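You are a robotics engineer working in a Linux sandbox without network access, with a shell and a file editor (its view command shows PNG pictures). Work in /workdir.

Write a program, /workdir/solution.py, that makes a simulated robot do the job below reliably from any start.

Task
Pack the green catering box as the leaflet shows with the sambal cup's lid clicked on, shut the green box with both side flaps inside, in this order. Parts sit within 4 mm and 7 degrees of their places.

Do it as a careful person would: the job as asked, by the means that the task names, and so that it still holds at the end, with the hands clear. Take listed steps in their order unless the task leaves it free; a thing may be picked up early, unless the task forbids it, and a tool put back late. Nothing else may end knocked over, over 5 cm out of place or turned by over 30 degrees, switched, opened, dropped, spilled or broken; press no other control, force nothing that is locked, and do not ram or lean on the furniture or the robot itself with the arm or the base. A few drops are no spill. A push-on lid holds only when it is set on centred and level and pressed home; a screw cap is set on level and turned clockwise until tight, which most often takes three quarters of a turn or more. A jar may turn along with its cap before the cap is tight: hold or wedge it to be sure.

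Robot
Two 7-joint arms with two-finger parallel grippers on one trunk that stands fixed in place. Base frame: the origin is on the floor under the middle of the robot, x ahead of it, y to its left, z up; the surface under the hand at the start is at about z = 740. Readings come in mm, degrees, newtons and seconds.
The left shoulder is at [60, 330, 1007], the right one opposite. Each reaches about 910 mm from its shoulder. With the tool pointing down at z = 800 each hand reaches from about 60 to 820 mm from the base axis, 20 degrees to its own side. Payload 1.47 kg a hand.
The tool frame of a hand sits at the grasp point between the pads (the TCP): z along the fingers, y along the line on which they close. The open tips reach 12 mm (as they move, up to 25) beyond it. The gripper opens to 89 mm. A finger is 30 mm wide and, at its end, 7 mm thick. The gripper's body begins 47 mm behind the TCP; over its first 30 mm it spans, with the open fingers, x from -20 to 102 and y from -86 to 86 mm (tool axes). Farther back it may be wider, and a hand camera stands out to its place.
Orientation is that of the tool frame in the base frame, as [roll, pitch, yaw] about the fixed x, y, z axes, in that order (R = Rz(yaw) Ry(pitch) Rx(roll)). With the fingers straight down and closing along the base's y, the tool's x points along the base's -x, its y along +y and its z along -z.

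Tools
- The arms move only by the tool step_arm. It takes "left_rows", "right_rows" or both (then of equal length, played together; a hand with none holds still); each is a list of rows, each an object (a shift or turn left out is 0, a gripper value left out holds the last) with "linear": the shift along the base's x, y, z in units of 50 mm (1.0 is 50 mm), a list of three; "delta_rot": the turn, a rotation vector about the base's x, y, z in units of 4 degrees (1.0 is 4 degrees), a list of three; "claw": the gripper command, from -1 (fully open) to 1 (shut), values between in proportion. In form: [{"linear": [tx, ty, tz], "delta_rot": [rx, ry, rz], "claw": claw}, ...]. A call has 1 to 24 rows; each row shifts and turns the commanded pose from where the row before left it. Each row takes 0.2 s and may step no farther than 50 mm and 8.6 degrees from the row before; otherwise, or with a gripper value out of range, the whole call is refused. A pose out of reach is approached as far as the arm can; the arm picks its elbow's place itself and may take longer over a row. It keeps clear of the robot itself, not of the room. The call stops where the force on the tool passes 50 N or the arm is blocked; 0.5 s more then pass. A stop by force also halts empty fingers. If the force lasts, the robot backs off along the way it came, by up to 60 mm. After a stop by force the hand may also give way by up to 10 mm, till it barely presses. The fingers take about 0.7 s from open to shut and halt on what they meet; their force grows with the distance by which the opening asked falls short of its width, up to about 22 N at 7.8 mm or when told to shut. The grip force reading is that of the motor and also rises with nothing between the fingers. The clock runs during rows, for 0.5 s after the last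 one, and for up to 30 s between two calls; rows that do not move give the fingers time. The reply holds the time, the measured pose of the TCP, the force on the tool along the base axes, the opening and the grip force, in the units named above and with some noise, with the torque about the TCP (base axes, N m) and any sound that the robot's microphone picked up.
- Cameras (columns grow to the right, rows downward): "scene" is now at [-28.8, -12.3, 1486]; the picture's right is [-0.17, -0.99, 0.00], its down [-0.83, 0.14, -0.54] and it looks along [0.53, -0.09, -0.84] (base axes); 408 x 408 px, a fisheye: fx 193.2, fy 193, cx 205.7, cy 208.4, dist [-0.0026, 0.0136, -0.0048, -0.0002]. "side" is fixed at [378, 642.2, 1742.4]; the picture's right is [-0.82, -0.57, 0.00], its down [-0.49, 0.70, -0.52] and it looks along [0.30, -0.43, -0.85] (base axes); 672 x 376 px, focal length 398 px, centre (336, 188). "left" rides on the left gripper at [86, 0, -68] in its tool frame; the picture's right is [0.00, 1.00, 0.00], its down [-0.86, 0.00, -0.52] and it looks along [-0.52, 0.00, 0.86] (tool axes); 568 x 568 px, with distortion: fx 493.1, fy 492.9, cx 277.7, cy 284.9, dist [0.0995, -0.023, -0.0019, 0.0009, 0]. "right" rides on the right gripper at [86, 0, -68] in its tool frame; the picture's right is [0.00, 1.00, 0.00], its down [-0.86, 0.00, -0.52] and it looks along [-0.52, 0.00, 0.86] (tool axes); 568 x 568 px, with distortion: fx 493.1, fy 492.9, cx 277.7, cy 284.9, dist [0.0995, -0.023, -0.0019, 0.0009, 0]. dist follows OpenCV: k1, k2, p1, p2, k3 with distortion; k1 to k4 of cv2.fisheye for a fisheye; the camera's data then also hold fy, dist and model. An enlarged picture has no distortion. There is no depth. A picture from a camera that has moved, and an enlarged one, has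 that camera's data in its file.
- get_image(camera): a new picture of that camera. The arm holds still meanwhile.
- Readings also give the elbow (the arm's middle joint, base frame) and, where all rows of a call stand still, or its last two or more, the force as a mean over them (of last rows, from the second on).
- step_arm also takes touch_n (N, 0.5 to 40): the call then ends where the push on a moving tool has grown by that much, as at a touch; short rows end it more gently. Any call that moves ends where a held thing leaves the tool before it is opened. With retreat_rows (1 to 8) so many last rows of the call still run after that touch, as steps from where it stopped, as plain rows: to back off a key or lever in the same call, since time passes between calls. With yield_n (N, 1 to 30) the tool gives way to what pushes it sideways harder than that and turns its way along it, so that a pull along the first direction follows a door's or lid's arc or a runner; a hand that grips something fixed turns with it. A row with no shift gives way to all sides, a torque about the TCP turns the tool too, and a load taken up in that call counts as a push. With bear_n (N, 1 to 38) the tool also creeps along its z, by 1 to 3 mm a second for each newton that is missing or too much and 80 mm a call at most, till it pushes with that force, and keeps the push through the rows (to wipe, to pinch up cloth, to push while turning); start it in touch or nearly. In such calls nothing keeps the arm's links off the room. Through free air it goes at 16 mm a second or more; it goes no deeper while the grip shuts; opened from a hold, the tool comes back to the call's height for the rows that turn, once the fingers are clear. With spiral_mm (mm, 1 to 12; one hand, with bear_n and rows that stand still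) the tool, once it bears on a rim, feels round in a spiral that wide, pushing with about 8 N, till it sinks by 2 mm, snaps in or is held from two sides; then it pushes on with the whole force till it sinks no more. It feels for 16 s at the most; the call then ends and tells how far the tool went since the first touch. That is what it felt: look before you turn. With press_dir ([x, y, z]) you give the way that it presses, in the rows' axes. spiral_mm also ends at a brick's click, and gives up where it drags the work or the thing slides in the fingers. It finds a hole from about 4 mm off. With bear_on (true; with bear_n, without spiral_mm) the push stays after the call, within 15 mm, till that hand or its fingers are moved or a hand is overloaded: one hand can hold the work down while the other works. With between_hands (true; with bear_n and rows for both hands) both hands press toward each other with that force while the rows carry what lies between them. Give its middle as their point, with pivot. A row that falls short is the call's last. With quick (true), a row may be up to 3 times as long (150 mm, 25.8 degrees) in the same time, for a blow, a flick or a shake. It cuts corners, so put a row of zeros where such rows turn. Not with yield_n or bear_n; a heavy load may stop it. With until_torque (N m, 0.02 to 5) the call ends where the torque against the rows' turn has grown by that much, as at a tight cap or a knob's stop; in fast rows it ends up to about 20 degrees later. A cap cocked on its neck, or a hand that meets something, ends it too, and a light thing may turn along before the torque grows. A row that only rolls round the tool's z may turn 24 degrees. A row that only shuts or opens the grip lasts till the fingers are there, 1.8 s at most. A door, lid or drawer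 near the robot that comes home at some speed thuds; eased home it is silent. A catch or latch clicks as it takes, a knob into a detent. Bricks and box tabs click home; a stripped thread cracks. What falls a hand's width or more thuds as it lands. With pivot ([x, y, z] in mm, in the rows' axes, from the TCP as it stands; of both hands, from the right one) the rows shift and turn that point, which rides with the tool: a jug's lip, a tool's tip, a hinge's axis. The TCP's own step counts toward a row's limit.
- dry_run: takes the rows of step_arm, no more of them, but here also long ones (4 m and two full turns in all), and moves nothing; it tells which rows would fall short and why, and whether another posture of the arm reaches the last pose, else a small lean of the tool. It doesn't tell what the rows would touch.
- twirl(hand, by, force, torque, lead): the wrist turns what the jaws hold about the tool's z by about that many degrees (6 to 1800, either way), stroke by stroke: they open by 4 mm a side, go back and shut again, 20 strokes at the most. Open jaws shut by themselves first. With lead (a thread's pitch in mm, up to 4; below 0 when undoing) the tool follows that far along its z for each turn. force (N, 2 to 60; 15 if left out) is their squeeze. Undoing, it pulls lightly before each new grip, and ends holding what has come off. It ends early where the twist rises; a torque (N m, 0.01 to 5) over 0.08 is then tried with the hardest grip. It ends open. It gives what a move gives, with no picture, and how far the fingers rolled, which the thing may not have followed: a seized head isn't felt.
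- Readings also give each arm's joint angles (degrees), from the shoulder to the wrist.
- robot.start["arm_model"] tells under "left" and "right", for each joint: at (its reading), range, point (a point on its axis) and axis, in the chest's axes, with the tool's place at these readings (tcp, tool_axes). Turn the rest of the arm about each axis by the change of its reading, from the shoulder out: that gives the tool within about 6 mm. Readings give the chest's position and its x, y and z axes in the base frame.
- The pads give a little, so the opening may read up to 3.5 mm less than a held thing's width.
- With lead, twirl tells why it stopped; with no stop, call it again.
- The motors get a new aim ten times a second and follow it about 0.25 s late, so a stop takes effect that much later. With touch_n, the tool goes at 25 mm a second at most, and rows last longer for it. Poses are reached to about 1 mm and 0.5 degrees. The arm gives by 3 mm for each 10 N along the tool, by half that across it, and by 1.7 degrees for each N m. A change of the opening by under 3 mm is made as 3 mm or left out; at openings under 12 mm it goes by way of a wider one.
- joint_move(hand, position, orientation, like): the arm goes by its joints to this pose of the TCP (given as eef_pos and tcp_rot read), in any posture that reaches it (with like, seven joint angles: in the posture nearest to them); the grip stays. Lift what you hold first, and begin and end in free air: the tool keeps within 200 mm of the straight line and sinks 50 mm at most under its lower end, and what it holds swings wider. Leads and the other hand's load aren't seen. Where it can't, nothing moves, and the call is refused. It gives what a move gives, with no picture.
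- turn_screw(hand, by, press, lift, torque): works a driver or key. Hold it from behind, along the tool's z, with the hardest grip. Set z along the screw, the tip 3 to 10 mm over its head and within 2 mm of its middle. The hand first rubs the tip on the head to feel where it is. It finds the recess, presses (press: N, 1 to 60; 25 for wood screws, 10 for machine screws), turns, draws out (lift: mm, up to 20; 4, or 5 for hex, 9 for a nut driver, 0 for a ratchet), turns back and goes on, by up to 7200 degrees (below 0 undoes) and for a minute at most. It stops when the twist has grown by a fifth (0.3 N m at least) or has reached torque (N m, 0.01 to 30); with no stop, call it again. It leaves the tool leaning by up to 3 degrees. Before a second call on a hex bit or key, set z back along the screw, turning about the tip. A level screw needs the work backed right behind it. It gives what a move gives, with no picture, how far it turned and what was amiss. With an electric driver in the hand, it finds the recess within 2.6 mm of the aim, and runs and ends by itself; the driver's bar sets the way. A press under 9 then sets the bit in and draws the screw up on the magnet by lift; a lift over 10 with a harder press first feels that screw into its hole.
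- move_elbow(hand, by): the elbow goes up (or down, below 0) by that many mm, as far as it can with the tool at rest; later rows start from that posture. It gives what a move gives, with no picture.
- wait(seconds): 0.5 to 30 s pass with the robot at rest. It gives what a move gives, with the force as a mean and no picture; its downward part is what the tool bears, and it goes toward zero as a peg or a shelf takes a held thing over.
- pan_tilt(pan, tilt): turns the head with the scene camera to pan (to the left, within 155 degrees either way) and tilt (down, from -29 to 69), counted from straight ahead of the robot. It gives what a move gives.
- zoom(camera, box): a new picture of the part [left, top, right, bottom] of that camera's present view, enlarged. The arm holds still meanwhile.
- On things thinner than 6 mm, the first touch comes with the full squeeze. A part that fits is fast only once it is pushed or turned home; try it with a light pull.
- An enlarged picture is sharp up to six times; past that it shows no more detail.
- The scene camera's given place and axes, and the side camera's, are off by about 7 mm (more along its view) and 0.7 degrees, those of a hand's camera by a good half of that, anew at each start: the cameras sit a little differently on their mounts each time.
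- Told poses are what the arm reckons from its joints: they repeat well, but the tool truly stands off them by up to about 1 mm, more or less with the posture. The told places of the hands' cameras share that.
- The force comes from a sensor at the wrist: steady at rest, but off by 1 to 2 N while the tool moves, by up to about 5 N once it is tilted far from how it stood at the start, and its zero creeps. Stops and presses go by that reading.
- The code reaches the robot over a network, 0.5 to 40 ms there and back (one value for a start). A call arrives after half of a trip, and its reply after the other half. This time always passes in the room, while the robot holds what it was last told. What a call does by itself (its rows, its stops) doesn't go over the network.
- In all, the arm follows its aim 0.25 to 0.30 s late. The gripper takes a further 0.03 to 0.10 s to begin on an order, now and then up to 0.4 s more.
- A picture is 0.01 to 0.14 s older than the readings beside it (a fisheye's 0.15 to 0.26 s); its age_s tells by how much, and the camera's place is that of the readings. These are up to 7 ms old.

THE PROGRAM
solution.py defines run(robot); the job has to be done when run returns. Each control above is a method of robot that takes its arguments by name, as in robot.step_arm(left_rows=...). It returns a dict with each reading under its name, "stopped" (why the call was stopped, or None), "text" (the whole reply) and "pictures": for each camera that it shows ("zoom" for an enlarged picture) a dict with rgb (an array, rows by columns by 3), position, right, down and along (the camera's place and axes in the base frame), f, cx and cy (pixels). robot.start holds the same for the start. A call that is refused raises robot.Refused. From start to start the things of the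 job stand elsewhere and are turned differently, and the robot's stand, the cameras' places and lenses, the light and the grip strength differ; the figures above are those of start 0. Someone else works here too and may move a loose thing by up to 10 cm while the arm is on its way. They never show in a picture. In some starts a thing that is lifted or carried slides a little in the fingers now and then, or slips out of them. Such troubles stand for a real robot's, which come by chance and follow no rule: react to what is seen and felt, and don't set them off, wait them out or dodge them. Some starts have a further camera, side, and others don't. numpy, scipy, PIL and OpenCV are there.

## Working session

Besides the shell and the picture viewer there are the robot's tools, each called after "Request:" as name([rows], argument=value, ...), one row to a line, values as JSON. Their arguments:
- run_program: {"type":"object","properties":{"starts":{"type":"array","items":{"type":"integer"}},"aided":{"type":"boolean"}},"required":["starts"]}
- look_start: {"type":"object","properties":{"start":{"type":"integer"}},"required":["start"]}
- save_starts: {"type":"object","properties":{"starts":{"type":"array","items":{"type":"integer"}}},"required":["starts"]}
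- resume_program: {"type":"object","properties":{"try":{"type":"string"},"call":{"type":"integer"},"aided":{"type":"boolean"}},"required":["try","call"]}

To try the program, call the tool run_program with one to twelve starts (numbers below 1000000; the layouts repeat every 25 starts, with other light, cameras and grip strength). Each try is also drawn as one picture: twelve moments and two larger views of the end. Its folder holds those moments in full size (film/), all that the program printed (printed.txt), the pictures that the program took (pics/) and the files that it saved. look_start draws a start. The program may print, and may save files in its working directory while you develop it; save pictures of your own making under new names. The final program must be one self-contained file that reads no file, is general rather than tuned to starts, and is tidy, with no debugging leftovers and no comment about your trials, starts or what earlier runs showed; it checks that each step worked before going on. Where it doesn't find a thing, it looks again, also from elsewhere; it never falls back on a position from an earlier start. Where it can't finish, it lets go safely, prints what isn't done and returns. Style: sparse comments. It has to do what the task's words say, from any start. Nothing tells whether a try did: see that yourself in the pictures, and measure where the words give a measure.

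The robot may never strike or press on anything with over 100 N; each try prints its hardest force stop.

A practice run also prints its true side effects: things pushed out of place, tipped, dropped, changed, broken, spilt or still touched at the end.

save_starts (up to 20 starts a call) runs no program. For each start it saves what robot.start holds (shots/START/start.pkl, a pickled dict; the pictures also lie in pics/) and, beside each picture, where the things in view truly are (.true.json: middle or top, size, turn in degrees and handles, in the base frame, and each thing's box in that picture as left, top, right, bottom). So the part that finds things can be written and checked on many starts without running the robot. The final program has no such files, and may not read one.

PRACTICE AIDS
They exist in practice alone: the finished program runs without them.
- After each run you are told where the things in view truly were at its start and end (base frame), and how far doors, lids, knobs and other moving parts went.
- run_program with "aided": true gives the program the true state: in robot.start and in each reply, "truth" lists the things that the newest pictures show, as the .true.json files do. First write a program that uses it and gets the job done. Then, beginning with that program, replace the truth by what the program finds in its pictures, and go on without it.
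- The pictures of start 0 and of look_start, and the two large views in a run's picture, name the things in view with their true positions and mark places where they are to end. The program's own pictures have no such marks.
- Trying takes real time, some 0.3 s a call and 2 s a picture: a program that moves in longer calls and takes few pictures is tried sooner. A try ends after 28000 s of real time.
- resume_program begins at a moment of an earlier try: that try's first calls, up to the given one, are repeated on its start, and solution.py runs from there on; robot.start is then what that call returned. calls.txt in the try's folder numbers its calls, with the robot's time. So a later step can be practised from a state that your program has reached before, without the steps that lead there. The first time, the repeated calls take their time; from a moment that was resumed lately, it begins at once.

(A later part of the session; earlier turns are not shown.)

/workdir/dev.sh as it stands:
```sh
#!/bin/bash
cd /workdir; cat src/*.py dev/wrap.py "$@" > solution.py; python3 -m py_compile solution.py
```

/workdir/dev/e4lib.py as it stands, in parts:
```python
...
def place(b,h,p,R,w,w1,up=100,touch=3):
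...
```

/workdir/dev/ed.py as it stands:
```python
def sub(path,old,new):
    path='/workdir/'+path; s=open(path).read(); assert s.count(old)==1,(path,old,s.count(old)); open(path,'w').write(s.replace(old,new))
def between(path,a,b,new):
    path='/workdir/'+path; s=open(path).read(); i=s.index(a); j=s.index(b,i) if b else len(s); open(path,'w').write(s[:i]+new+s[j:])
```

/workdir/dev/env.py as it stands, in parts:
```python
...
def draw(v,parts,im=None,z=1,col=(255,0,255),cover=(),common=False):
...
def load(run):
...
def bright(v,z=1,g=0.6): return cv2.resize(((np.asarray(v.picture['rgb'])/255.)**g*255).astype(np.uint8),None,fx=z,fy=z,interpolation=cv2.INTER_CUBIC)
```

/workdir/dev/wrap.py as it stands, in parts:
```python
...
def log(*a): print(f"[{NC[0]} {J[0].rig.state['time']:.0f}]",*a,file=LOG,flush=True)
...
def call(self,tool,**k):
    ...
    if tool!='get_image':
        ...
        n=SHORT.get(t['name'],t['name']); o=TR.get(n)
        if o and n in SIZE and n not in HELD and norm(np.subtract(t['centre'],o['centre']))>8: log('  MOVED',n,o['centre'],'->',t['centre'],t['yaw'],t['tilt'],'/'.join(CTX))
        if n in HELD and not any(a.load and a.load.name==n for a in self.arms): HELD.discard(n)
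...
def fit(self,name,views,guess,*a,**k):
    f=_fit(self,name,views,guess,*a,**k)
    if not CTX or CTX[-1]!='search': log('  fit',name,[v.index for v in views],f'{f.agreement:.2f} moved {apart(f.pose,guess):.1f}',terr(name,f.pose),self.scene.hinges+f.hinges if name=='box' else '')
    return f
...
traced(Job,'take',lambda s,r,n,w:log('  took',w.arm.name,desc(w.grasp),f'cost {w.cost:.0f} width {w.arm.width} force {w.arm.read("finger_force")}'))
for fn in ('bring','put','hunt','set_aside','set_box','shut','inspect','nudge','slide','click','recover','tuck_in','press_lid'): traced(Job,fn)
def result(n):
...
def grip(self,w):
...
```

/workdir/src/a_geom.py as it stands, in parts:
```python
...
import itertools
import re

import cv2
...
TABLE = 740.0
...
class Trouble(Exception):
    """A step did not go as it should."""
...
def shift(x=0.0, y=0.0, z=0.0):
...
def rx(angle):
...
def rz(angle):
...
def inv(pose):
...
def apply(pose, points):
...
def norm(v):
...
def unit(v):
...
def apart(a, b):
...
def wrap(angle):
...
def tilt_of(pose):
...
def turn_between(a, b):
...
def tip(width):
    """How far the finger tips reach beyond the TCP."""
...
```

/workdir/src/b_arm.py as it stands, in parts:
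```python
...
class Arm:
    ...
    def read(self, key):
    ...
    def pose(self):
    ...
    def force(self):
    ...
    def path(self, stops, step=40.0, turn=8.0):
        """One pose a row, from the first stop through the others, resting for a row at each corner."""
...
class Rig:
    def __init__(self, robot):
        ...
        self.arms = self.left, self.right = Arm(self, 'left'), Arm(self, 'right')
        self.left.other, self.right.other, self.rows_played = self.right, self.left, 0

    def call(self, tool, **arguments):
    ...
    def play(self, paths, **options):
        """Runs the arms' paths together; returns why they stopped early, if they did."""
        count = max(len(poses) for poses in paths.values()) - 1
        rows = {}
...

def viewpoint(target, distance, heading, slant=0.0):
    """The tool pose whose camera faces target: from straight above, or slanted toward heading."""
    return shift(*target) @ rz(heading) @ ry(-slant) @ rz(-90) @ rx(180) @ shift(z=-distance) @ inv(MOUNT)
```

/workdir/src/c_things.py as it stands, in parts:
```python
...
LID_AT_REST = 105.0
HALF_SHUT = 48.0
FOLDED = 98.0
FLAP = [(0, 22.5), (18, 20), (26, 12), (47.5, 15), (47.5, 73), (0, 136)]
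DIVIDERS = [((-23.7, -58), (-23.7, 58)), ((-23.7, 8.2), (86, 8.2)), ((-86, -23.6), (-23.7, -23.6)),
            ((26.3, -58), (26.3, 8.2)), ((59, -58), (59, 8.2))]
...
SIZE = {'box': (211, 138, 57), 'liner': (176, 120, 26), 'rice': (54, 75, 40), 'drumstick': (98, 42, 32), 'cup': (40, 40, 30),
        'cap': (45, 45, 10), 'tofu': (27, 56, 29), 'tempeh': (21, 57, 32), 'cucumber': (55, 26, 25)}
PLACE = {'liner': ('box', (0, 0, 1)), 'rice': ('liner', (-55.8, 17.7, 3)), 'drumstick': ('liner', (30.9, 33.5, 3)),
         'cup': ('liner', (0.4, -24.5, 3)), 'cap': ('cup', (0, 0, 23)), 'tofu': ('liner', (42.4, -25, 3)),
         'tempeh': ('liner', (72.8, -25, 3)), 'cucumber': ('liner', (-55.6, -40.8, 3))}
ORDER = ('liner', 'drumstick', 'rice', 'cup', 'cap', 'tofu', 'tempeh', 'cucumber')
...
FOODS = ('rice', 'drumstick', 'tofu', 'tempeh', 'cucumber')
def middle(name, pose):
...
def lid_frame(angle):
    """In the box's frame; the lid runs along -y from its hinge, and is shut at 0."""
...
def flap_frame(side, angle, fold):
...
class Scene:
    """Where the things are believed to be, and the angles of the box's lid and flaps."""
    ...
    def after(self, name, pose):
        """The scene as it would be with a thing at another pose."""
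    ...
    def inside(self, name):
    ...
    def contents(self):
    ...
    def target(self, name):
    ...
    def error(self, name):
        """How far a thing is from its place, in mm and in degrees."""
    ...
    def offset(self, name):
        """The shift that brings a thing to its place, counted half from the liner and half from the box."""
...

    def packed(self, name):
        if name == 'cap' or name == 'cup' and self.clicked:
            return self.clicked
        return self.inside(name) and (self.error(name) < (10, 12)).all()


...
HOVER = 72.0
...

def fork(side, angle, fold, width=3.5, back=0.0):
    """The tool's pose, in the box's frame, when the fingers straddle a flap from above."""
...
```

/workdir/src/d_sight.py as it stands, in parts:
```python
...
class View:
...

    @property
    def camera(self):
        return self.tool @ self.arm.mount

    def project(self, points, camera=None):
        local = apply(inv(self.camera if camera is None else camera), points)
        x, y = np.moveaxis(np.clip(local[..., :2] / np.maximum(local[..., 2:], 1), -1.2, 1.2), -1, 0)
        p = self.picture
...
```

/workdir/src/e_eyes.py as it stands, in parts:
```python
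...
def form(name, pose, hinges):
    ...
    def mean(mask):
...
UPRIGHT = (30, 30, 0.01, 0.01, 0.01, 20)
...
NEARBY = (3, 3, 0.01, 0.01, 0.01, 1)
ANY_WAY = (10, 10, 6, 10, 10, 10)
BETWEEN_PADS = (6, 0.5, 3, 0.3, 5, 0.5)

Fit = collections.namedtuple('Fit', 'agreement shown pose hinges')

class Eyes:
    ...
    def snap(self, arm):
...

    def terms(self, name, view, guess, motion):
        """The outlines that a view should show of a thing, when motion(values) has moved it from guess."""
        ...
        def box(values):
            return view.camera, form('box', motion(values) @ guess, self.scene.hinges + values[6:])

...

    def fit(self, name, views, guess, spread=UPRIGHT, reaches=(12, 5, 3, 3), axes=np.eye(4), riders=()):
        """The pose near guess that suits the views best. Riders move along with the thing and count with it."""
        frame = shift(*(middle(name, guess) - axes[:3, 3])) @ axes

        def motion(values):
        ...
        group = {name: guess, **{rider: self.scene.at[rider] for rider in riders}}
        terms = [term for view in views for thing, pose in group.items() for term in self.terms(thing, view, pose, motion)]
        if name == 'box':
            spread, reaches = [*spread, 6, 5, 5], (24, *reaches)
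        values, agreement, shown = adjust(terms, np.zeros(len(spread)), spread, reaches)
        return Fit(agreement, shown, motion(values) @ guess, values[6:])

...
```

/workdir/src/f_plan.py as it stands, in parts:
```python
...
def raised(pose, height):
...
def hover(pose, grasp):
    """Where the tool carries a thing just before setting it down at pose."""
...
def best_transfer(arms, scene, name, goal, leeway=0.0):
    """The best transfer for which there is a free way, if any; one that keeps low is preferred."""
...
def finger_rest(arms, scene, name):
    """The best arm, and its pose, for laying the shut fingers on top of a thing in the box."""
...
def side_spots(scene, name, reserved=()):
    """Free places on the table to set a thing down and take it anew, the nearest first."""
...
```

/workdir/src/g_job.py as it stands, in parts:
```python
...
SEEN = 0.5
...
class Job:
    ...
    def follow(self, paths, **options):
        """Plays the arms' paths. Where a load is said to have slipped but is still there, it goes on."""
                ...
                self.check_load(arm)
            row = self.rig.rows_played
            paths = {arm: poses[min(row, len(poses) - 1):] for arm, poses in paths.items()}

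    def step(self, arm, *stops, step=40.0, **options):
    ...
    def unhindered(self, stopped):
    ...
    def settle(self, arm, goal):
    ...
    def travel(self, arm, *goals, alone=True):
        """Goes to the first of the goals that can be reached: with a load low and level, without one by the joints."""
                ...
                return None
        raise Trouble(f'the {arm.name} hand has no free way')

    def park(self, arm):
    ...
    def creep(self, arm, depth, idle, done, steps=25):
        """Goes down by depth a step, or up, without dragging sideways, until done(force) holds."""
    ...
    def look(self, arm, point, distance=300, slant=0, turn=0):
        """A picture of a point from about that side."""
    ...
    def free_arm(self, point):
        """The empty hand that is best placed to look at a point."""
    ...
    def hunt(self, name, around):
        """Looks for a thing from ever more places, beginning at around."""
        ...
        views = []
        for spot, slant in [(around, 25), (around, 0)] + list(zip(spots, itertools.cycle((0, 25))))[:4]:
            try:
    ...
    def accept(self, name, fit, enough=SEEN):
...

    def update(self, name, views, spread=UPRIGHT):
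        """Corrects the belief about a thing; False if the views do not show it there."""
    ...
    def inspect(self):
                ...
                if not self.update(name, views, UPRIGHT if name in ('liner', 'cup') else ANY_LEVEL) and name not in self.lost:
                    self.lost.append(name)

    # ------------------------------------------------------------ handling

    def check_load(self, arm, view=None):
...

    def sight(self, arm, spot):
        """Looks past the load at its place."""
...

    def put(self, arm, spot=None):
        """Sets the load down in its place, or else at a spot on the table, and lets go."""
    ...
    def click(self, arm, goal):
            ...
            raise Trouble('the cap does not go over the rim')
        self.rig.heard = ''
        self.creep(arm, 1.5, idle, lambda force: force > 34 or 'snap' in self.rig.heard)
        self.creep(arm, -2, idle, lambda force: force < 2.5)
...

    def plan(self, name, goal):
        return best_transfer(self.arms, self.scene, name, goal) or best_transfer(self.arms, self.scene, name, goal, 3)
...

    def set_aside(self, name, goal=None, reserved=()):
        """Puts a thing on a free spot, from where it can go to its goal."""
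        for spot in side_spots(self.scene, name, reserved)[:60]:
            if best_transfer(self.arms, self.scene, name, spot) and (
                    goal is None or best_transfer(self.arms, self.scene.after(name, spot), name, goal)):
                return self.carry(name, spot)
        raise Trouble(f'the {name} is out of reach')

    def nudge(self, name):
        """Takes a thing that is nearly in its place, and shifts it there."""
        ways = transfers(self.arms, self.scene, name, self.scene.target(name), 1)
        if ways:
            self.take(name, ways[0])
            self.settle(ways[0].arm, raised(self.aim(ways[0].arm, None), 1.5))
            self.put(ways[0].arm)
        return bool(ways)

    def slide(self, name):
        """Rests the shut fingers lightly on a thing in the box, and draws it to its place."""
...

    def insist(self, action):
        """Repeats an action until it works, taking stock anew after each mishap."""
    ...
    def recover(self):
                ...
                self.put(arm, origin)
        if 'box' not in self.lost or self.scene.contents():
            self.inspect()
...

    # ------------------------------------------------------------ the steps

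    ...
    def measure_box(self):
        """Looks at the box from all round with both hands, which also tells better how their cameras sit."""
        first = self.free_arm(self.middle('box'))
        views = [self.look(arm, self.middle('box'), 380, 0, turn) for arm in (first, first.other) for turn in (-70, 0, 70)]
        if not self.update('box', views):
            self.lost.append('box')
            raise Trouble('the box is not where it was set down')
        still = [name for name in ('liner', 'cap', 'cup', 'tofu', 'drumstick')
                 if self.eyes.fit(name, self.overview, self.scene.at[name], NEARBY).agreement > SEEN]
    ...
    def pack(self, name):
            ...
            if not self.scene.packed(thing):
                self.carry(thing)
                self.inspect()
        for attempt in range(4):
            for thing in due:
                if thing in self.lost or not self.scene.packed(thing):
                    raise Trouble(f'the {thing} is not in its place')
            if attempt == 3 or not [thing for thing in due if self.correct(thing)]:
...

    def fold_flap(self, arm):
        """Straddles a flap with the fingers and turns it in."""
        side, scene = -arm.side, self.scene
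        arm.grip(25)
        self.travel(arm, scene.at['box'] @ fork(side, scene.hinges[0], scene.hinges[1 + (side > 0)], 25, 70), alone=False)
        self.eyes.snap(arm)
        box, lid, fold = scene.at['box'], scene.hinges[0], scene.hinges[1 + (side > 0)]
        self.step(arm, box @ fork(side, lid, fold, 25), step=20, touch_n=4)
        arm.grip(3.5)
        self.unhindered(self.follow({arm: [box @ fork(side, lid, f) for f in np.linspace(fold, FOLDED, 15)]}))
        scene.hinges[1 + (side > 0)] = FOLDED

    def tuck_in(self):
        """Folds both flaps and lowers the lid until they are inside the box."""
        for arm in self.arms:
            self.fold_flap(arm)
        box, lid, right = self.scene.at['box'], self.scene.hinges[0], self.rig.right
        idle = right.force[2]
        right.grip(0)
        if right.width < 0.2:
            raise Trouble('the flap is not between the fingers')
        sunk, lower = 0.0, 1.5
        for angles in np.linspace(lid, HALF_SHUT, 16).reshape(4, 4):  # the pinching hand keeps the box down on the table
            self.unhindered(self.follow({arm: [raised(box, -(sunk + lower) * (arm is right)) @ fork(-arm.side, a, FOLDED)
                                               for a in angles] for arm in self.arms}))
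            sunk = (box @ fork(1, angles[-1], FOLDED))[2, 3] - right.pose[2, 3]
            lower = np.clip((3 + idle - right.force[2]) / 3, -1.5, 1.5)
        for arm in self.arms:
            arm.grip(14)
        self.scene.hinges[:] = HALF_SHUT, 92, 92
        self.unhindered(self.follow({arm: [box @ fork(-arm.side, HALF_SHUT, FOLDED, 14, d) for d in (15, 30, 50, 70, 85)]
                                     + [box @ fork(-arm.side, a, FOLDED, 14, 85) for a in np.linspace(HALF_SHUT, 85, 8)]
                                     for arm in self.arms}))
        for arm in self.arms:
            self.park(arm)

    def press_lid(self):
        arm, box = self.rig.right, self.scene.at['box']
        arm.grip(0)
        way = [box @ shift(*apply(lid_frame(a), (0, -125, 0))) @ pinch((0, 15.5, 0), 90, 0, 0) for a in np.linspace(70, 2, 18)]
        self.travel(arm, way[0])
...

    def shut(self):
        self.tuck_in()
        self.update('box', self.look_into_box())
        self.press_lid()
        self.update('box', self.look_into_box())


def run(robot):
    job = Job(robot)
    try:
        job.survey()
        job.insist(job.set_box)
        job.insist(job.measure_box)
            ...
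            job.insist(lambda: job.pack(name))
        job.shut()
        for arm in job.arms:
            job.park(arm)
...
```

```bash
cd /workdir/dev; cat > r5.py <<'E'
from env import *
import glob,pickle
def work(run):
    rig,V=load(run); out=[]
    for v in V:
        s=v.s
        if s['load'] and s['load'][0] not in('box','liner') and s['ctx'][-1]=='bring' and not {'recover','set_aside'}&set(s['ctx']) and s['load'][0] in s['truth'] and 'liner' in s['at']:
            n=s['load'][0]; v.arm.mount=s['mount']; sc=Scene(); sc.at=dict(s['at']); sc.hinges=s['hinges']; E=Eyes(rig,sc); P=v.tool@v.load.pose
            if norm(P[:2,3]-sc.target(n)[:2,3])>50 or 'liner' not in v.T or s['truth'][n]['tilt']>30 or P[2,3]-740>62: continue
            L=sc.at['liner']; spot=PLACE['cup' if n=='cap' else n][1]; true=apply(v.T['liner'],spot)
            rid=[m for m in sc.contents() if m!='cup' or 'cap' not in sc.contents()]
            f=E.fit('box',[v],sc.at['box'],NEARBY,riders=rid); et=apply(f.pose@inv(sc.at['box'])@L,spot)-true; et[2]=0
            X=unit(v.tool[:3,0]*(1,1,0)); A=np.array([X,np.cross((0,0,1),X),(0,0,1)]); r=[180-tilt_of(v.tool),s['truth'][n]['tilt']]
            for sp in (None,BETWEEN_PADS,(3,.5,1,.3,3,.5),(3,.5,.01,.01,.01,.01)):
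                Q=P if sp is None else E.fit(n,[v],P,sp,axes=v.tool).pose
                r+=[*(A@(middle(n,Q)-s['truth'][n]['centre']-et)),np.degrees(np.arcsin(Q[:3,2]@X))]
            out.append((run,v.index,n,r))
    return out
runs=[r.split('/')[-1] for r in sorted(glob.glob('/workdir/runs/03[236]_start*')) if os.path.exists(r+'/shots.pkl')]
O=sum(map(work,runs),[]); pickle.dump(O,open('r5.pkl','wb'))
for n in ORDER[1:]:
    R=np.array([o[3] for o in O if o[2]==n]); print(n,len(R))
    for k in range(4): e=R[:,2+4*k:6+4*k]; print('   ',k,'mean',e.mean(0),'std',e.std(0),'max x',np.abs(e[:,0]).max().round(1))
    print('    slid',[(o[0][4:],o[3][1],np.round(o[3][2:10:1],1)[[0,2,4,6,7]].tolist()) for o in O if o[2]==n and (o[3][1]>2 or abs(o[3][2])>2.6)])
E
OMP_NUM_THREADS=1 timeout 500 python3 r5.py
```

```text
drumstick 21
    0 mean [-0.4  0.4  0.2  0.1] std [0.8 1.  0.6 0.1] max x 2.2
    1 mean [0.5 0.1 0.6 2.9] std [0.6 0.8 0.8 1. ] max x 1.3
    2 mean [0.5 0.1 0.6 2.9] std [0.5 0.7 0.6 0.8] max x 1.3
    3 mean [0.3 0.3 0.1 0.1] std [0.5 0.7 0.7 0.1] max x 1.1
    slid [('start5', 5, [-1.3, 1.6, 0.5, 2.3, 2.8]), ('start14', 4, [-0.7, 2.1, 0.7, 0.8, 6.6])]
rice 17
    0 mean [-1.2 -0.   0.2  0. ] std [0.8 0.6 0.7 0.1] max x 3.0
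    1 mean [-1.5 -0.  -2.4  7. ] std [0.7 0.8 0.8 1.8] max x 2.4
    2 mean [-1.1 -0.  -1.3  4.9] std [0.8 0.8 1.  1.9] max x 2.5
    3 mean [-0.2 -0.1  0.2  0. ] std [1.2 1.  0.7 0.1] max x 3.1
    slid [('start2', 5, [-1.1, 2.7, -1.4, -3.1, 5.9]), ('start11', 2, [-3.0, 0.7, -1.7, -3.1, 9.4])]
cup 19
    0 mean [ 0.4  0.1 -0.1  0.1] std [1.4 0.5 1.7 0.2] max x 2.9
    1 mean [-0.1  0.1  1.1  2. ] std [1.  0.5 1.8 3.2] max x 2.0
    2 mean [-0.9  0.1  0.3  2.7] std [1.1 0.5 1.9 2.3] max x 2.8
    3 mean [-0.1  0.1 -0.2  0.1] std [1.3 0.5 2.  0.2] max x 3.9
    slid [('start5', 0, [2.9, 1.0, 0.8, 2.5, 3.3]), ('start7', 0, [2.9, 0.3, 0.6, 1.4, -0.6])]
cap 17
    0 mean [ 0.1 -0.3  0.   0. ] std [2.  0.8 0.7 0.2] max x 3.7
    1 mean [-0.2 -0.3  0.6 -0.1] std [1.2 0.7 0.5 1. ] max x 2.7
    2 mean [-0.3 -0.3  0.5  0.1] std [1.3 0.7 0.5 1.1] max x 2.9
    3 mean [-0.7 -0.3  0.1  0. ] std [1.7 0.7 0.9 0.2] max x 3.7
    slid [('start11', 4, [0.5, 1.7, 1.0, -0.0, -3.7]), ('start12', 1, [-3.7, 0.4, -2.3, 0.6, 0.4]), ('start15', 0, [-3.7, -0.5, -2.7, 0.3, -0.2]), ('start19', 0, [2.9, -0.5, 1.6, 0.3, 0.4])]
tofu 12
    0 mean [-0.1 -0.1  0.3 -0. ] std [1.8 0.7 0.7 0.2] max x 4.1
    1 mean [-1.9  0.2 -0.6  1.3] std [2.9 0.7 2.5 1.1] max x 5.4
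    2 mean [-0.9  0.3  0.4  0.2] std [2.2 0.7 1.4 2.1] max x 3.6
    3 mean [-0.8  0.1  0.3 -0. ] std [0.8 0.9 0.6 0.2] max x 2.1
    slid [('start0', 0, [-2.7, -0.4, -4.4, -3.2, 2.3]), ('start16', 0, [-4.1, 0.1, -4.1, -2.0, 0.3]), ('start19', 3, [1.9, 2.2, 1.1, 2.9, 0.4])]
tempeh 12
    0 mean [ 0.3 -0.3  0.4  0. ] std [1.8 0.8 1.2 0.2] max x 3.1
    1 mean [ 1.  -0.2  0.2  2.7] std [1.  0.8 1.  1.9] max x 2.5
    2 mean [ 0.9 -0.2  0.5  1.1] std [1.1 0.8 0.9 1.4] max x 2.8
    3 mean [ 0.6 -0.2  0.6  0. ] std [1.1 0.8 1.2 0.2] max x 2.9
    slid [('start15', 0, [-3.1, -0.4, -0.3, 2.0, -0.7]), ('start16', 0, [-2.9, -0.5, -1.0, -1.2, 2.2]), ('start19', 4, [2.2, 4.1, 2.5, 1.8, -0.7])]
cucumber 13
    0 mean [-0.2 -0.8  0.6  0.1] std [2.  0.9 1.3 0.2] max x 3.4
    1 mean [ 1.2 -0.5  2.2  0.7] std [1.2 0.9 0.8 0.8] max x 3.3
    2 mean [ 0.8 -0.5  1.5  1.8] std [1.2 0.9 1.  1.3] max x 2.8
    3 mean [ 0.6 -0.6  0.7  0.1] std [1.3 0.9 1.3 0.2] max x 2.8
    slid [('start0', 0, [-3.4, 0.1, 0.7, 1.9, 0.5]), ('start3', 1, [-3.1, 0.0, -1.2, 1.4, 1.1]), ('start5', 0, [3.2, 4.6, 2.4, 3.4, -1.2])]
```

```bash
cd /workdir; ls runs | tail -5; cat runs/039_start5/printed.txt | cut -c1-170; grep -A40 "^\S* \S* shut" runs/036_start16/log.txt | cut -c1-170 | head -30
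```

```text
036_start7
036_start9
037_start5
038_start5
039_start5
fold -6.1 y [ 0.5 -1.7 -0.5  0.   1.  -1.2] -0.3 x 0.6 [470.0, 0.0, 769.0] [-1.1 -0.8  1.1] 88.8 11.6 thud
pinch -9.7 y [-0.5 -1.7 -0.5  0.   0.  -1.2] -0.7 x 0.5 [471.0, -1.0, 769.0] [-0.7 -0.8 -0.2] 0.3 11.6 
down 1.5 8 21.7 y [ 0.5 -1.7 -0.5  0.   1.  -1.2] -0.3 x 0.6 [471.0, 0.0, 769.0] [ 1.3 -2.3  5.5] 0.3 11.6 
   up -8.4 y [ 0.5 -0.7 -0.5  0.   0.  -1.2] -0.3 x -0.0 [470.0, 0.0, 769.0] [-2.1 -0.7  7.3] 0.3 11.6 
down 1.5 24 24.4 y [-0.  -1.7 -0.5  0.2  0.7 -1.3] -0.4 x 0.6 [473.0, -2.0, 769.0] [-1.2 -1.6  7.7] 0.3 11.6 
   up -8.1 y [-0.  -0.7 -0.5  0.3 -0.3 -0.2] -0.3 x 0.3 [471.0, -2.0, 769.0] [-0.3  0.8  6.7] 0.7 11.6 
down 1.5 4 24.7 y [-1.  -1.7 -0.5  0.3  0.7 -1.2] -0.6 x -0.0 [473.0, -3.0, 769.0] [ 1.  -2.4  6.7] 0.3 11.6 
 call
    t0=self.state['time']; r=_call(self,tool,**k); NC[0]+=1
                             ~~~~~^^^^^^^^^^^^^^^
  File "solution.py", line 309, in call
    raise Trouble(f'{tool} was refused: {refusal}')
<run_path>.Trouble: step_arm was refused: row 1 steps farther than a row can; nothing moved

t=851 cpu=0
[552 702] shut
[552 702] tuck_in
[553 704]   grip 25 24.5 0.0
[557 712] STOP step_arm stopped in row 2 (left hand): the force on the tool changed by as much as was asked; the commanded pose now lies on the row's line, as far along a
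[557 712] TROUBLE in tuck_in stopped in row 2 (left hand): the force on the tool changed by as much as was asked; the commanded pose now lies on the row's line, as far al
[557 712] TROUBLE in shut stopped in row 2 (left hand): the force on the tool changed by as much as was asked; the commanded pose now lies on the row's line, as far along
```

```bash
cd /workdir/dev; cat > f1.py <<'E'
from env import *
import glob,pickle
runs=[r.split('/')[-1] for r in sorted(glob.glob('/workdir/runs/03[236]_start*')) if os.path.exists(r+'/shots.pkl')]
ims=[]
for run in runs:
    if 'tuck_in' not in open(f'/workdir/runs/{run}/log.txt').read(): continue
    rig,V=load(run)
    for v in V:
        s=v.s
        if s['ctx'] and s['ctx'][-1]=='tuck_in':
            v.arm.mount=s['mount']; sc=Scene(); sc.at=dict(s['at']); sc.hinges=s['hinges']; E=Eyes(rig,sc); side=-v.arm.side
            f=E.fit('box',[v],sc.at['box'],NEARBY); lid=97-s['truth']['box lid']['now']
            pt=lambda B,h:(B@fork(side,h[0],h[1+(side>0)]))[:3,3]
            T=pt(v.T['box'],(lid,0,0)); N=(sc.at['box']@flap_frame(side,105,0))[:3,2]
            print(run,v.index,f'{f.agreement:.2f} sh {f.shown:.2f} lid true {lid:.1f}',sc.hinges,sc.hinges+f.hinges,f'err before {(pt(sc.at["box"],sc.hinges)-T)@N:.1f} after {(pt(f.pose,sc.hinges+f.hinges)-T)@N:.1f}')
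            if len(ims)<4 and run[:3]=='036': ims.append(draw(v,form('box',f.pose,sc.hinges+f.hinges),bright(v)))
im=np.hstack(ims[:2]); cv2.imwrite('/workdir/t.png',im[...,::-1])
E
OMP_NUM_THREADS=1 timeout 500 python3 f1.py
```

```text
033_start0 145 0.62 sh 0.06 lid true 108.9 [104.5   0.9  -0.2] [104.7   0.9  -0.2] err before -8.7 after -6.8
033_start0 146 0.92 sh 0.05 lid true 104.8 [104.5  98.   -0.2] [104.3  98.    0.8] err before -1.7 after -1.8
033_start1 138 0.76 sh 0.04 lid true 106.7 [105.2   0.2   4. ] [105.2   0.2   4. ] err before -2.5 after -2.5
033_start1 139 0.85 sh 0.05 lid true 105.4 [105.2  98.    4. ] [105.   98.   -0.8] err before -1.5 after 0.8
033_start3 112 0.97 sh 0.04 lid true 107.8 [106.2  -1.    3.8] [107.7   0.1   3.8] err before -2.1 after -1.0
033_start3 113 0.79 sh 0.05 lid true 106.6 [106.2  98.    3.8] [106.3  98.    3.8] err before -1.0 after -1.9
033_start4 136 0.63 sh 0.07 lid true 108.4 [104.5   1.4   0.7] [106.   -1.    0.7] err before -7.8 after -5.2
033_start4 137 0.82 sh 0.06 lid true 104.0 [104.5  98.    0.7] [103.2  98.    3.1] err before -1.6 after -3.1
033_start5 179 0.93 sh 0.05 lid true 108.3 [106.7   0.7   2.2] [108.5   0.3   2.2] err before -2.9 after -1.5
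033_start5 180 0.84 sh 0.05 lid true 106.5 [106.7  98.    2.2] [105.9  98.   -0.8] err before 1.3 after 1.9
033_start7 119 0.97 sh 0.04 lid true 107.1 [105.5  -0.1   0.9] [107.2   0.5   0.9] err before -0.5 after -1.4
033_start7 120 0.57 sh 0.04 lid true 106.9 [105.5  98.    0.9] [105.7  98.    0.9] err before -2.1 after -0.2
036_start10 116 0.85 sh 0.20 lid true 107.1 [105.9   0.   -0. ] [105.9   0.   -0. ] err before -2.0 after -2.8
036_start10 117 0.90 sh 0.04 lid true 106.3 [105.9  98.   -0. ] [105.9  98.   -0. ] err before -0.7 after 0.5
036_start15 109 0.85 sh 0.05 lid true 107.3 [107.    0.9   2. ] [107.    0.9   2. ] err before -1.6 after -1.5
036_start15 110 0.62 sh 0.05 lid true 103.0 [107.  98.   2.] [106.   98.    1.4] err before 4.7 after 3.5
036_start16 113 0.48 sh 0.08 lid true 107.4 [98.9 -0.4 -0.2] [99.7 -0.4 -0.2] err before -15.2 after -14.1
036_start19 128 0.95 sh 0.04 lid true 109.0 [107.1   1.4  -0.9] [108.6   0.6  -0.9] err before -2.0 after -1.3
036_start19 129 0.85 sh 0.06 lid true 108.2 [107.1  98.   -0.9] [107.1  98.   -2.1] err before -1.1 after 0.6
036_start2 153 0.90 sh 0.06 lid true 107.0 [106.5   0.4   0.7] [107.2   0.4   0.7] err before -1.3 after -2.2
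036_start2 154 0.88 sh 0.05 lid true 105.2 [106.5  98.    0.7] [104.8  98.   -0.7] err before 2.7 after 2.3
036_start5 131 0.96 sh 0.04 lid true 107.5 [106.1   0.7   0.5] [107.6   0.4   0.5] err before -2.7 after -1.9
036_start5 132 0.70 sh 0.04 lid true 103.4 [106.1  98.    0.5] [106.2  98.    0.5] err before 5.3 after 5.9
```

View /workdir/t.png

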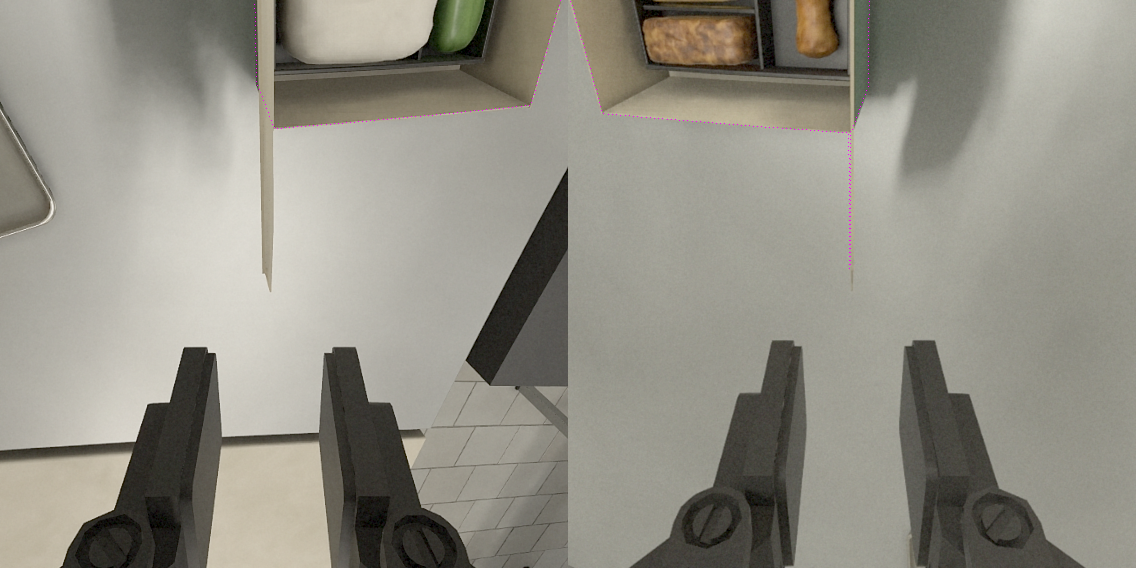

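```bash
cd /workdir; python3 - <<'E'
import sys; sys.path.insert(0,'dev')
from ed import *
G='src/g_job.py'
sub('src/a_geom.py','import re\n','')
sub('src/b_arm.py',"        self.left.other, self.right.other, self.rows_played = self.right, self.left, 0\n","        self.left.other, self.right.other = self.right, self.left\n")
between('src/b_arm.py',"        count = max(len(poses)","\n\ndef viewpoint",'''        steps = np.array([np.c_[np.diff(poses[:, :3, 3], axis=0) / 50, turn_between(poses[:-1], poses[1:]) / 4]
                          for poses in paths.values()])
        parts = (np.maximum(norm(steps[..., :3]), norm(steps[..., 3:]) / 2.1).max(0) + 1).astype(int)
        steps = np.repeat(steps / parts[:, None], parts, 1)
        for first in range(0, parts.sum(), 24):
            rows = {f'{arm.name}_rows': [{'linear': row[:3].tolist(), 'delta_rot': row[3:].tolist()} for row in some]
                    for arm, some in zip(paths, steps[:, first:first + 24])}
            stopped = self.call('step_arm', **rows, **options)['stopped']
            if stopped:
                return stopped
        return None
''')
sub(G,'''            row = self.rig.rows_played
            paths = {arm: poses[min(row, len(poses) - 1):] for arm, poses in paths.items()}
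''','''            row = np.argmin(sum(np.array([apart(pose, arm.pose) + 4 * norm(turn_between(pose, arm.pose)) for pose in poses])
                                for arm, poses in paths.items()))
            paths = {arm: poses[row:] for arm, poses in paths.items()}
''')
sub(G,'''        raise Trouble(f'the {arm.name} hand has no free way')
''','''        if arm.load or not alone or apart(arm.pose, arm.rest) < 20:
            raise Trouble(f'the {arm.name} hand has no free way')
        self.park(arm)
        return self.travel(arm, *goals)
''')
sub(G,"list(zip(spots, itertools.cycle((0, 25))))[:4]:","list(zip(spots, itertools.cycle((0, 25)))):")
sub(G,'''            if name == 'box':
                self.scene.hinges += fit.hinges
''','')
between(G,"    def update(self","    # ------------------------------------------------------------ handling",'''    def update(self, name, views, spread=UPRIGHT, enough=SEEN):
        """Corrects the belief about a thing; False if the views do not show it there."""
        return self.accept(name, self.eyes.fit(name, views, self.scene.at[name], spread), enough)

    def miss(self, name, complaint='is not where it was'):
        self.lost.append(name)
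        return Trouble(f'the {name} {complaint}')

    def register(self, view):
        """Brings the box and all that is in it into line with a near view."""
        return self.accept('box', self.eyes.fit('box', [view], self.scene.at['box'], NEARBY, riders=self.scene.contents()), 0.35)

    def look_into_box(self):
        point = self.middle('box') - (20, 0, 0)
        arm = min(self.arms, key=lambda arm: 1e4 * bool(arm.load) + norm(arm.pose[:3, 3] - point))
        return [self.look(arm, point, 280, slant, turn * arm.side) for slant, turn in ((20, -25), (0, 30))]

    def inspect(self):
        """Takes stock of the box and of what is in it."""
        views, at = self.look_into_box(), self.scene.at
        if not self.update('box', views):
            raise self.miss('box')
        for view in views:
            view.tool = at['box'] @ inv(self.eyes.fit('box', [view], at['box'], NEARBY).pose) @ view.tool
        contents = self.scene.contents()
        for name in contents:
            if name == 'liner' and len(contents) > 1:
                self.update(name, views, NEARBY, 0.3)
            elif not (name == 'cup' and self.scene.packed('cap') or self.update(name, views)):
                self.lost.append(name)

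    def look_round_box(self):
        """Finds how the box stands and how far its lid and flaps are turned."""
        scene, first = self.scene, self.free_arm(self.middle('box'))
        views = [self.look(arm, self.middle('box'), 380, 0, turn) for arm in (first, first.other) for turn in (-70, 0, 70)]
        best = self.eyes.fit('box', views, scene.at['box'])
        for hinge, angles in enumerate([(0, HALF_SHUT, LID_AT_REST, 120), (0, SPRUNG, FOLDED), (0, SPRUNG, FOLDED)]):
            for angle in angles:
                if abs(angle - best.hinges[hinge]) > 8 and (best.agreement < 0.7 or hinge and scene.hinges[hinge] > 20):
                    hinges = np.where(np.arange(3) == hinge, angle, best.hinges)
                    best = max(best, self.eyes.fit('box', views, scene.at['box'], hinges=hinges), key=lambda fit: fit.agreement)
        if not self.accept('box', best):
            raise self.miss('box')
        scene.hinges = best.hinges
        return views

''')
E='src/e_eyes.py'
sub(E,'def terms(self, name, view, guess, motion):','def terms(self, name, view, guess, hinges, motion):')
sub(E,"motion(values) @ guess, self.scene.hinges + values[6:])","motion(values) @ guess, hinges + values[6:])")
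sub(E,"axes=np.eye(4), riders=()):","axes=np.eye(4), riders=(), hinges=None):")
sub(E,"        frame = shift(*(middle(name, guess) - axes[:3, 3])) @ axes\n","        frame, hinges = shift(*(middle(name, guess) - axes[:3, 3])) @ axes, self.scene.hinges if hinges is None else hinges\n")
sub(E,"for thing, pose in group.items() for term in self.terms(thing, view, pose, motion)]","for thing, pose in group.items()\n                 for term in self.terms(thing, view, pose, hinges, motion)]")
sub(E,"motion(values) @ guess, values[6:])","motion(values) @ guess, hinges + values[6:] if name == 'box' else None)")
sub(E,"BETWEEN_PADS = (6, 0.5, 3, 0.3, 5, 0.5)\n","BETWEEN_PADS = (6, 0.5, 3, 0.3, 5, 0.5)\nALONG_PADS = (3, 0.5, 0.01, 0.01, 0.01, 0.01)\n")
sub('src/c_things.py',"FOLDED = 98.0\n","FOLDED = 98.0\nSPRUNG = 52.0\n")
sub('dev/wrap.py',"self.scene.hinges+f.hinges if","f.hinges if")
sub('dev/wrap.py',"if o and n in SIZE and n not in HELD and norm","if o and n in SIZE and n not in HELD and not any(a.load and a.load.name==n for a in self.arms) and norm")
sub(G,'''            self.lost.append(name)
            raise Trouble(f'the {name} slipped out of the fingers')''','''            raise self.miss(name, 'slipped out of the fingers')''')
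sub(G,'''                self.lost.append(name)
                raise Trouble(f'the {name} is not where it was')

        views = []''','''                raise self.miss(name)

        views = []''')
sub(G,'''            self.lost.append(name)
            raise Trouble(f'the {name} is not where it was')
        arm.grip(grip.squeeze)''','''            raise self.miss(name)
        arm.grip(grip.squeeze)''')
sub(G,'''            self.lost.append(name)
            raise Trouble(f'the {name} is not between the fingers')''','''            raise self.miss(name, 'is not between the fingers')''')
between(G,"    def sight(self","    def put(self",'''    def sight(self, arm, spot, anew=True):
        """Looks at the load in the fingers, and past it at its place."""
        view, (name, pose, _, _) = self.eyes.snap(arm), arm.load
        self.check_load(arm, view)
        if name == 'cap' or name in FOODS:
            fit = self.eyes.fit(name, [view], view.tool @ pose, BETWEEN_PADS if name == 'cap' else ALONG_PADS, axes=view.tool)
            if fit.agreement > SEEN:
                arm.load = arm.load._replace(pose=inv(view.tool) @ fit.pose)
        if spot is None and anew and (name == 'liner' or not self.register(view)) and not self.box_stands(arm.other):
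            raise self.miss('box')
        return view

    def bring(self, arm, spot):
        """Lifts the load and carries it to just above its goal."""
        name, grasp = arm.load.name, inv(arm.load.pose)
        self.step(arm, hover(arm.pose @ arm.load.pose, grasp), step=20)
        self.check_load(arm)
        above = hover(self.aim(arm, spot) @ arm.load.pose, grasp)
        capping = name == 'cap' and spot is None and not self.scene.clicked
        aside = [shift(*(-d * unit(above[:3, 0] * (1, 1, 0)))) @ above for d in (40, 25)]
        self.travel(arm, *(aside if capping and tilt_of(above) < 165 else []), above)
        view = self.sight(arm, spot)
        if capping and not self.update('cup', [view], NEARBY, 0.4):
            raise self.miss('cup')
        low = raised(self.aim(arm, spot), 20)
        self.step(arm, hover(low @ arm.load.pose, inv(arm.load.pose)), low, step=20)
        if name != 'liner' and spot is None:
            self.sight(arm, spot, not capping)
        self.settle(arm, raised(self.aim(arm, spot), 20))

''')
between(G,"        self.rig.heard = ''\n        self.creep(arm, 1.5","    def plan(self",'''        self.press_home(arm, idle, 19)

    def press_home(self, arm, idle, most):
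        self.rig.heard = ''
        self.creep(arm, 1.5, idle, lambda force: force > most or 'snap' in self.rig.heard)
        self.creep(arm, -2, idle, lambda force: force < 2.5)
        self.scene.clicked = 'snap' in self.rig.heard

''')
between(G,"    def set_aside(self","    def nudge(self",'''    def set_aside(self, name, goal=None, reserved=()):
        """Puts a thing on a free spot, from where it can go to its goal."""
        found = []
        for spot in side_spots(self.scene, name, reserved)[:150]:
            there = best_transfer(self.arms, self.scene, name, spot)
            onward = there and (goal is None or best_transfer(self.arms, self.scene.after(name, spot), name, goal))
            if onward:
                found.append((there.cost + (goal is not None and onward.cost) + 2 * len(found), len(found), spot))
                if min(found)[0] < 15 + 6 * len(found):
                    break
        if not found:
            raise Trouble(f'the {name} is out of reach')
        self.carry(name, min(found)[2])

''')
between(G,"    def slide(self","    def insist(self",'''    def rest_fingers(self, name):
        """Brings the shut fingers down to just above a thing in the box. Returns the arm, if one can."""
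        way = finger_rest(self.arms, self.scene, name)
        if not way:
            return None
        arm, pose = way
        arm.grip(0)
        self.travel(arm, raised(pose, TABLE + HOVER + 10 - pose[2, 3] + tip(0)))
        if not self.follow({arm: arm.path([arm.pose, raised(pose, 5)], 10)[1:]}, touch_n=2):
            self.settle(arm, raised(pose, 5))
        return arm

    def lift_fingers(self, arm):
        self.step(arm, raised(arm.pose, 6), raised(arm.pose, 60), step=20)

    def slide(self, name):
        """Rests the shut fingers lightly on a thing in the box, and draws it to its place."""
        arm = self.rest_fingers(name)
        if arm:
            if self.creep(arm, 0.9, arm.force, lambda force: force > (1.2 if name == 'tofu' else 2), 14):
                self.step(arm, shift(*self.scene.offset(name)) @ arm.pose, step=1)
            self.lift_fingers(arm)
        return bool(arm)

    def press_cap(self):
        """Presses on the middle of a cap that lies on the cup but has not clicked."""
        arm = self.rest_fingers('cap')
        if arm:
            self.press_home(arm, arm.force, 30)
            self.lift_fingers(arm)

''')
between(G,"        if 'box' not in self.lost or self.scene.contents():","    # ------------------------------------------------------------ the steps",'''        for name in sorted(set(self.lost), key=lambda name: (name != 'box', self.lost.index(name))):
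            self.hunt(name, self.middle(name))
        if self.scene.contents() and max(self.scene.hinges[1:]) < 20:
            self.inspect()

''')
between(G,"        first = self.free_arm(self.middle('box'))\n        views = [self.look(arm, self.middle('box'), 380, 0, turn) for arm in (first, first.other) for turn in (-70, 0, 70)]\n        if not self.update","        still = [",'''        views = self.look_round_box()
''')
sub(G,'''                self.carry(thing)
                self.inspect()
''','''                self.carry(thing)
                self.inspect()
                if thing == 'cap' and not self.scene.clicked and self.scene.error(thing)[0] < 4:
                    self.press_cap()
                    self.inspect()
''')
between(G,"    def fold_flap(self","    def press_lid(self",'''    def fold_flap(self, arm):
        """Straddles a flap with the fingers and turns it in."""
        scene, hinge = self.scene, 1 + (arm.side < 0)
        box, lid, fold = scene.at['box'], scene.hinges[0], scene.hinges[hinge]
        arm.grip(34)
        self.travel(arm, box @ fork(-arm.side, lid, fold, 34, 70), alone=False)
        fit = self.eyes.fit('box', [self.eyes.snap(arm)], box, NEARBY)
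        if fit.agreement < 0.3:
            raise self.miss('box')
        self.step(arm, box @ fork(-arm.side, lid, fold, 34), step=20, touch_n=4)
        arm.grip(3.5)
        self.unhindered(self.follow({arm: [box @ fork(-arm.side, lid, f) for f in np.linspace(fold, FOLDED, 15)]}))
        scene.hinges[hinge] = FOLDED

    def tuck_in(self):
        """Folds both flaps and lowers the lid until they are inside the box."""
        (left, right), box, lid = self.arms, self.scene.at['box'], self.scene.hinges[0]
        try:
            self.fold_flap(left)
            left.grip(12)
            self.step(left, box @ fork(-1, lid, FOLDED, 12, aside=4.25))
            self.fold_flap(right)
            idle = right.force
            right.grip(0)
            if right.read('finger_force') < 10:
                right.grip(12)
                right.grip(0)
            if right.width < 0.15 or not self.creep(right, 1, idle, lambda force: force > 5, 8):
                raise Trouble('the flap is not between the fingers')
            angle, lower = lid, 0.0
            for angles in np.linspace(lid, HALF_SHUT, 21)[1:].reshape(5, 4):  # the pinching hand keeps the box down on the table
                sunk = (box @ fork(1, angle, FOLDED))[2, 3] - right.pose[2, 3] + lower
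                self.unhindered(self.follow({left: [box @ fork(-1, a, FOLDED, 12, aside=4.25) for a in angles],
                                             right: [raised(box, -sunk) @ fork(1, a, FOLDED) for a in angles]}))
                self.scene.hinges[0] = angle = angles[-1]
                lower = np.clip((6 + idle[2] - right.force[2]) / 3, -1.5, 1.5)
        finally:
            self.unfork()

    def unfork(self):
        """Draws both hands off the flaps."""
        box, lid = self.scene.at['box'], self.scene.hinges[0]
        for arm in self.arms:
            if apart(arm.pose, arm.rest) > 20 and arm.width < 14:
                arm.grip(14)
        self.scene.hinges[1:] = np.minimum(self.scene.hinges[1:], 92 if lid < 65 else SPRUNG)
        for arm in self.arms:
            if apart(arm.pose, arm.rest) > 20:
                clear = arm.pose @ shift(z=-85)
                self.step(arm, clear, *[box @ lid_frame(a) @ inv(box @ lid_frame(lid)) @ clear
                                        for a in np.linspace(lid, max(lid, 85), 3)[1:]], step=20)
                self.park(arm)

''')
between(G,"    def shut(self)","\n\ndef run",'''    def shut(self):
        self.look_round_box()
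        if self.scene.hinges[0] > 80:
            self.tuck_in()
            self.look_round_box()
        if self.scene.hinges[0] > 65 or min(self.scene.hinges[1:]) < 80:
            raise Trouble('the flaps are not both inside')
        self.press_lid()
        self.look_round_box()
        if self.scene.hinges[0] > 4:
            raise Trouble('the lid stands open')
''')
sub(G,"        job.shut()\n","        job.insist(job.shut)\n")
between('src/c_things.py','def fork(',None,'''def fork(side, angle, fold, width=3.5, back=0.0, aside=0.0):
    """The tool's pose, in the box's frame, when the fingers straddle a flap from above."""
    return (flap_frame(side, angle, fold) @ shift(30 * side, -74 - back, -aside) @ rx(-90) @ rz(90 + 90 * side)
            @ shift(z=-tip(width)))
''')
sub('dev/wrap.py',"'click','recover',","'click','press_cap','look_round_box','unfork','recover',")
E
grep -n "def survey" -A24 src/g_job.py | head -30; ./dev.sh; grep -n "'fit',\|hinges" src/g_job.py | head -30
```

```text
127:    def survey(self):
128-        left, right = self.arms
129-        views = self.overview = []
130-        stations = [(arm, viewpoint([x, arm.side * y, TABLE], 500, 0, slant))
131-                    for x, y, slant in ((420, 250, 0), (590, 280, 12), (690, 280, 3)) for arm in self.arms]
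132-        for arm, pose in stations + [(left, viewpoint([450, 0, TABLE], 500, -30)), (right, viewpoint([720, 0, TABLE], 480, 25, 5))]:
133-            if len(views) >= len(stations):
134-                self.swing(arm.other, arm.other.rest)
135-            self.swing(arm, pose)
136-            views.append(self.eyes.snap(arm))
137-        self.eyes.balance(views)
138-        self.eyes.calibrate(views[:4], {})
139-        for _ in range(2):
140-            for name in THINGS:
141-                if name not in self.scene.at:
142-                    self.accept(name, self.eyes.search(name, views), 0.6)
143-            self.eyes.calibrate(views[:4], {name: views for name in self.scene.at if name != 'rice'})
144-        for name in THINGS:
145-            if name not in self.scene.at:
146-                self.hunt(name, np.array([560, 0, TABLE]))
147-        self.scene.dishes = [block((-72, 72), (-72, 72), (-4, 8), self.scene.at[name]) for name in FOODS]
148-        self.rig.wall = min(NEAREST_WALL, *(pose[1, 3] - 110 for pose in self.scene.at.values()))
149-
150-    def free_arm(self, point):
151-        """The empty hand that is best placed to look at a point."""
212:                if abs(angle - best.hinges[hinge]) > 8 and (best.agreement < 0.7 or hinge and scene.hinges[hinge] > 20):
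213:                    hinges = np.where(np.arange(3) == hinge, angle, best.hinges)
214:                    best = max(best, self.eyes.fit('box', views, scene.at['box'], hinges=hinges), key=lambda fit: fit.agreement)
217:        scene.hinges = best.hinges
442:        if self.scene.contents() and max(self.scene.hinges[1:]) < 20:
502:        box, lid, fold = scene.at['box'], scene.hinges[0], scene.hinges[hinge]
511:        scene.hinges[hinge] = FOLDED
515:        (left, right), box, lid = self.arms, self.scene.at['box'], self.scene.hinges[0]
533:                self.scene.hinges[0] = angle = angles[-1]
540:        box, lid = self.scene.at['box'], self.scene.hinges[0]
544:        self.scene.hinges[1:] = np.minimum(self.scene.hinges[1:], 92 if lid < 65 else SPRUNG)
560:        self.scene.hinges[:] = 0, 97, 97
565:        if self.scene.hinges[0] > 80:
568:        if self.scene.hinges[0] > 65 or min(self.scene.hinges[1:]) < 80:
572:        if self.scene.hinges[0] > 4:
```

```bash
cd /workdir; python3 - <<'E'
import sys; sys.path.insert(0,'dev')
from ed import *
G='src/g_job.py'
sub(G,'''            elif not (name == 'cup' and self.scene.packed('cap') or self.update(name, views)):
                self.lost.append(name)
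''','''            elif not (name == 'cup' and self.scene.capped or self.update(name, views)):
                self.lost.append(name)
''')
sub(G,"not self.scene.clicked and self.scene.error(thing)[0] < 4:","self.scene.capped and not self.scene.clicked:")
sub('src/c_things.py','''    def packed(self, name):
        if name == 'cap' or name == 'cup' and self.clicked:
            return self.clicked
        return self.inside(name) and (self.error(name) < (10, 12)).all()
''','''    @property
    def capped(self):
        return self.clicked or self.inside('cap') and self.error('cap')[0] < 5

    def packed(self, name):
        return self.inside(name) and (self.error(name) < (10, 12)).all() and (name != 'cap' or self.clicked)
''')
E
./dev.sh
```

```text
(no output)
```

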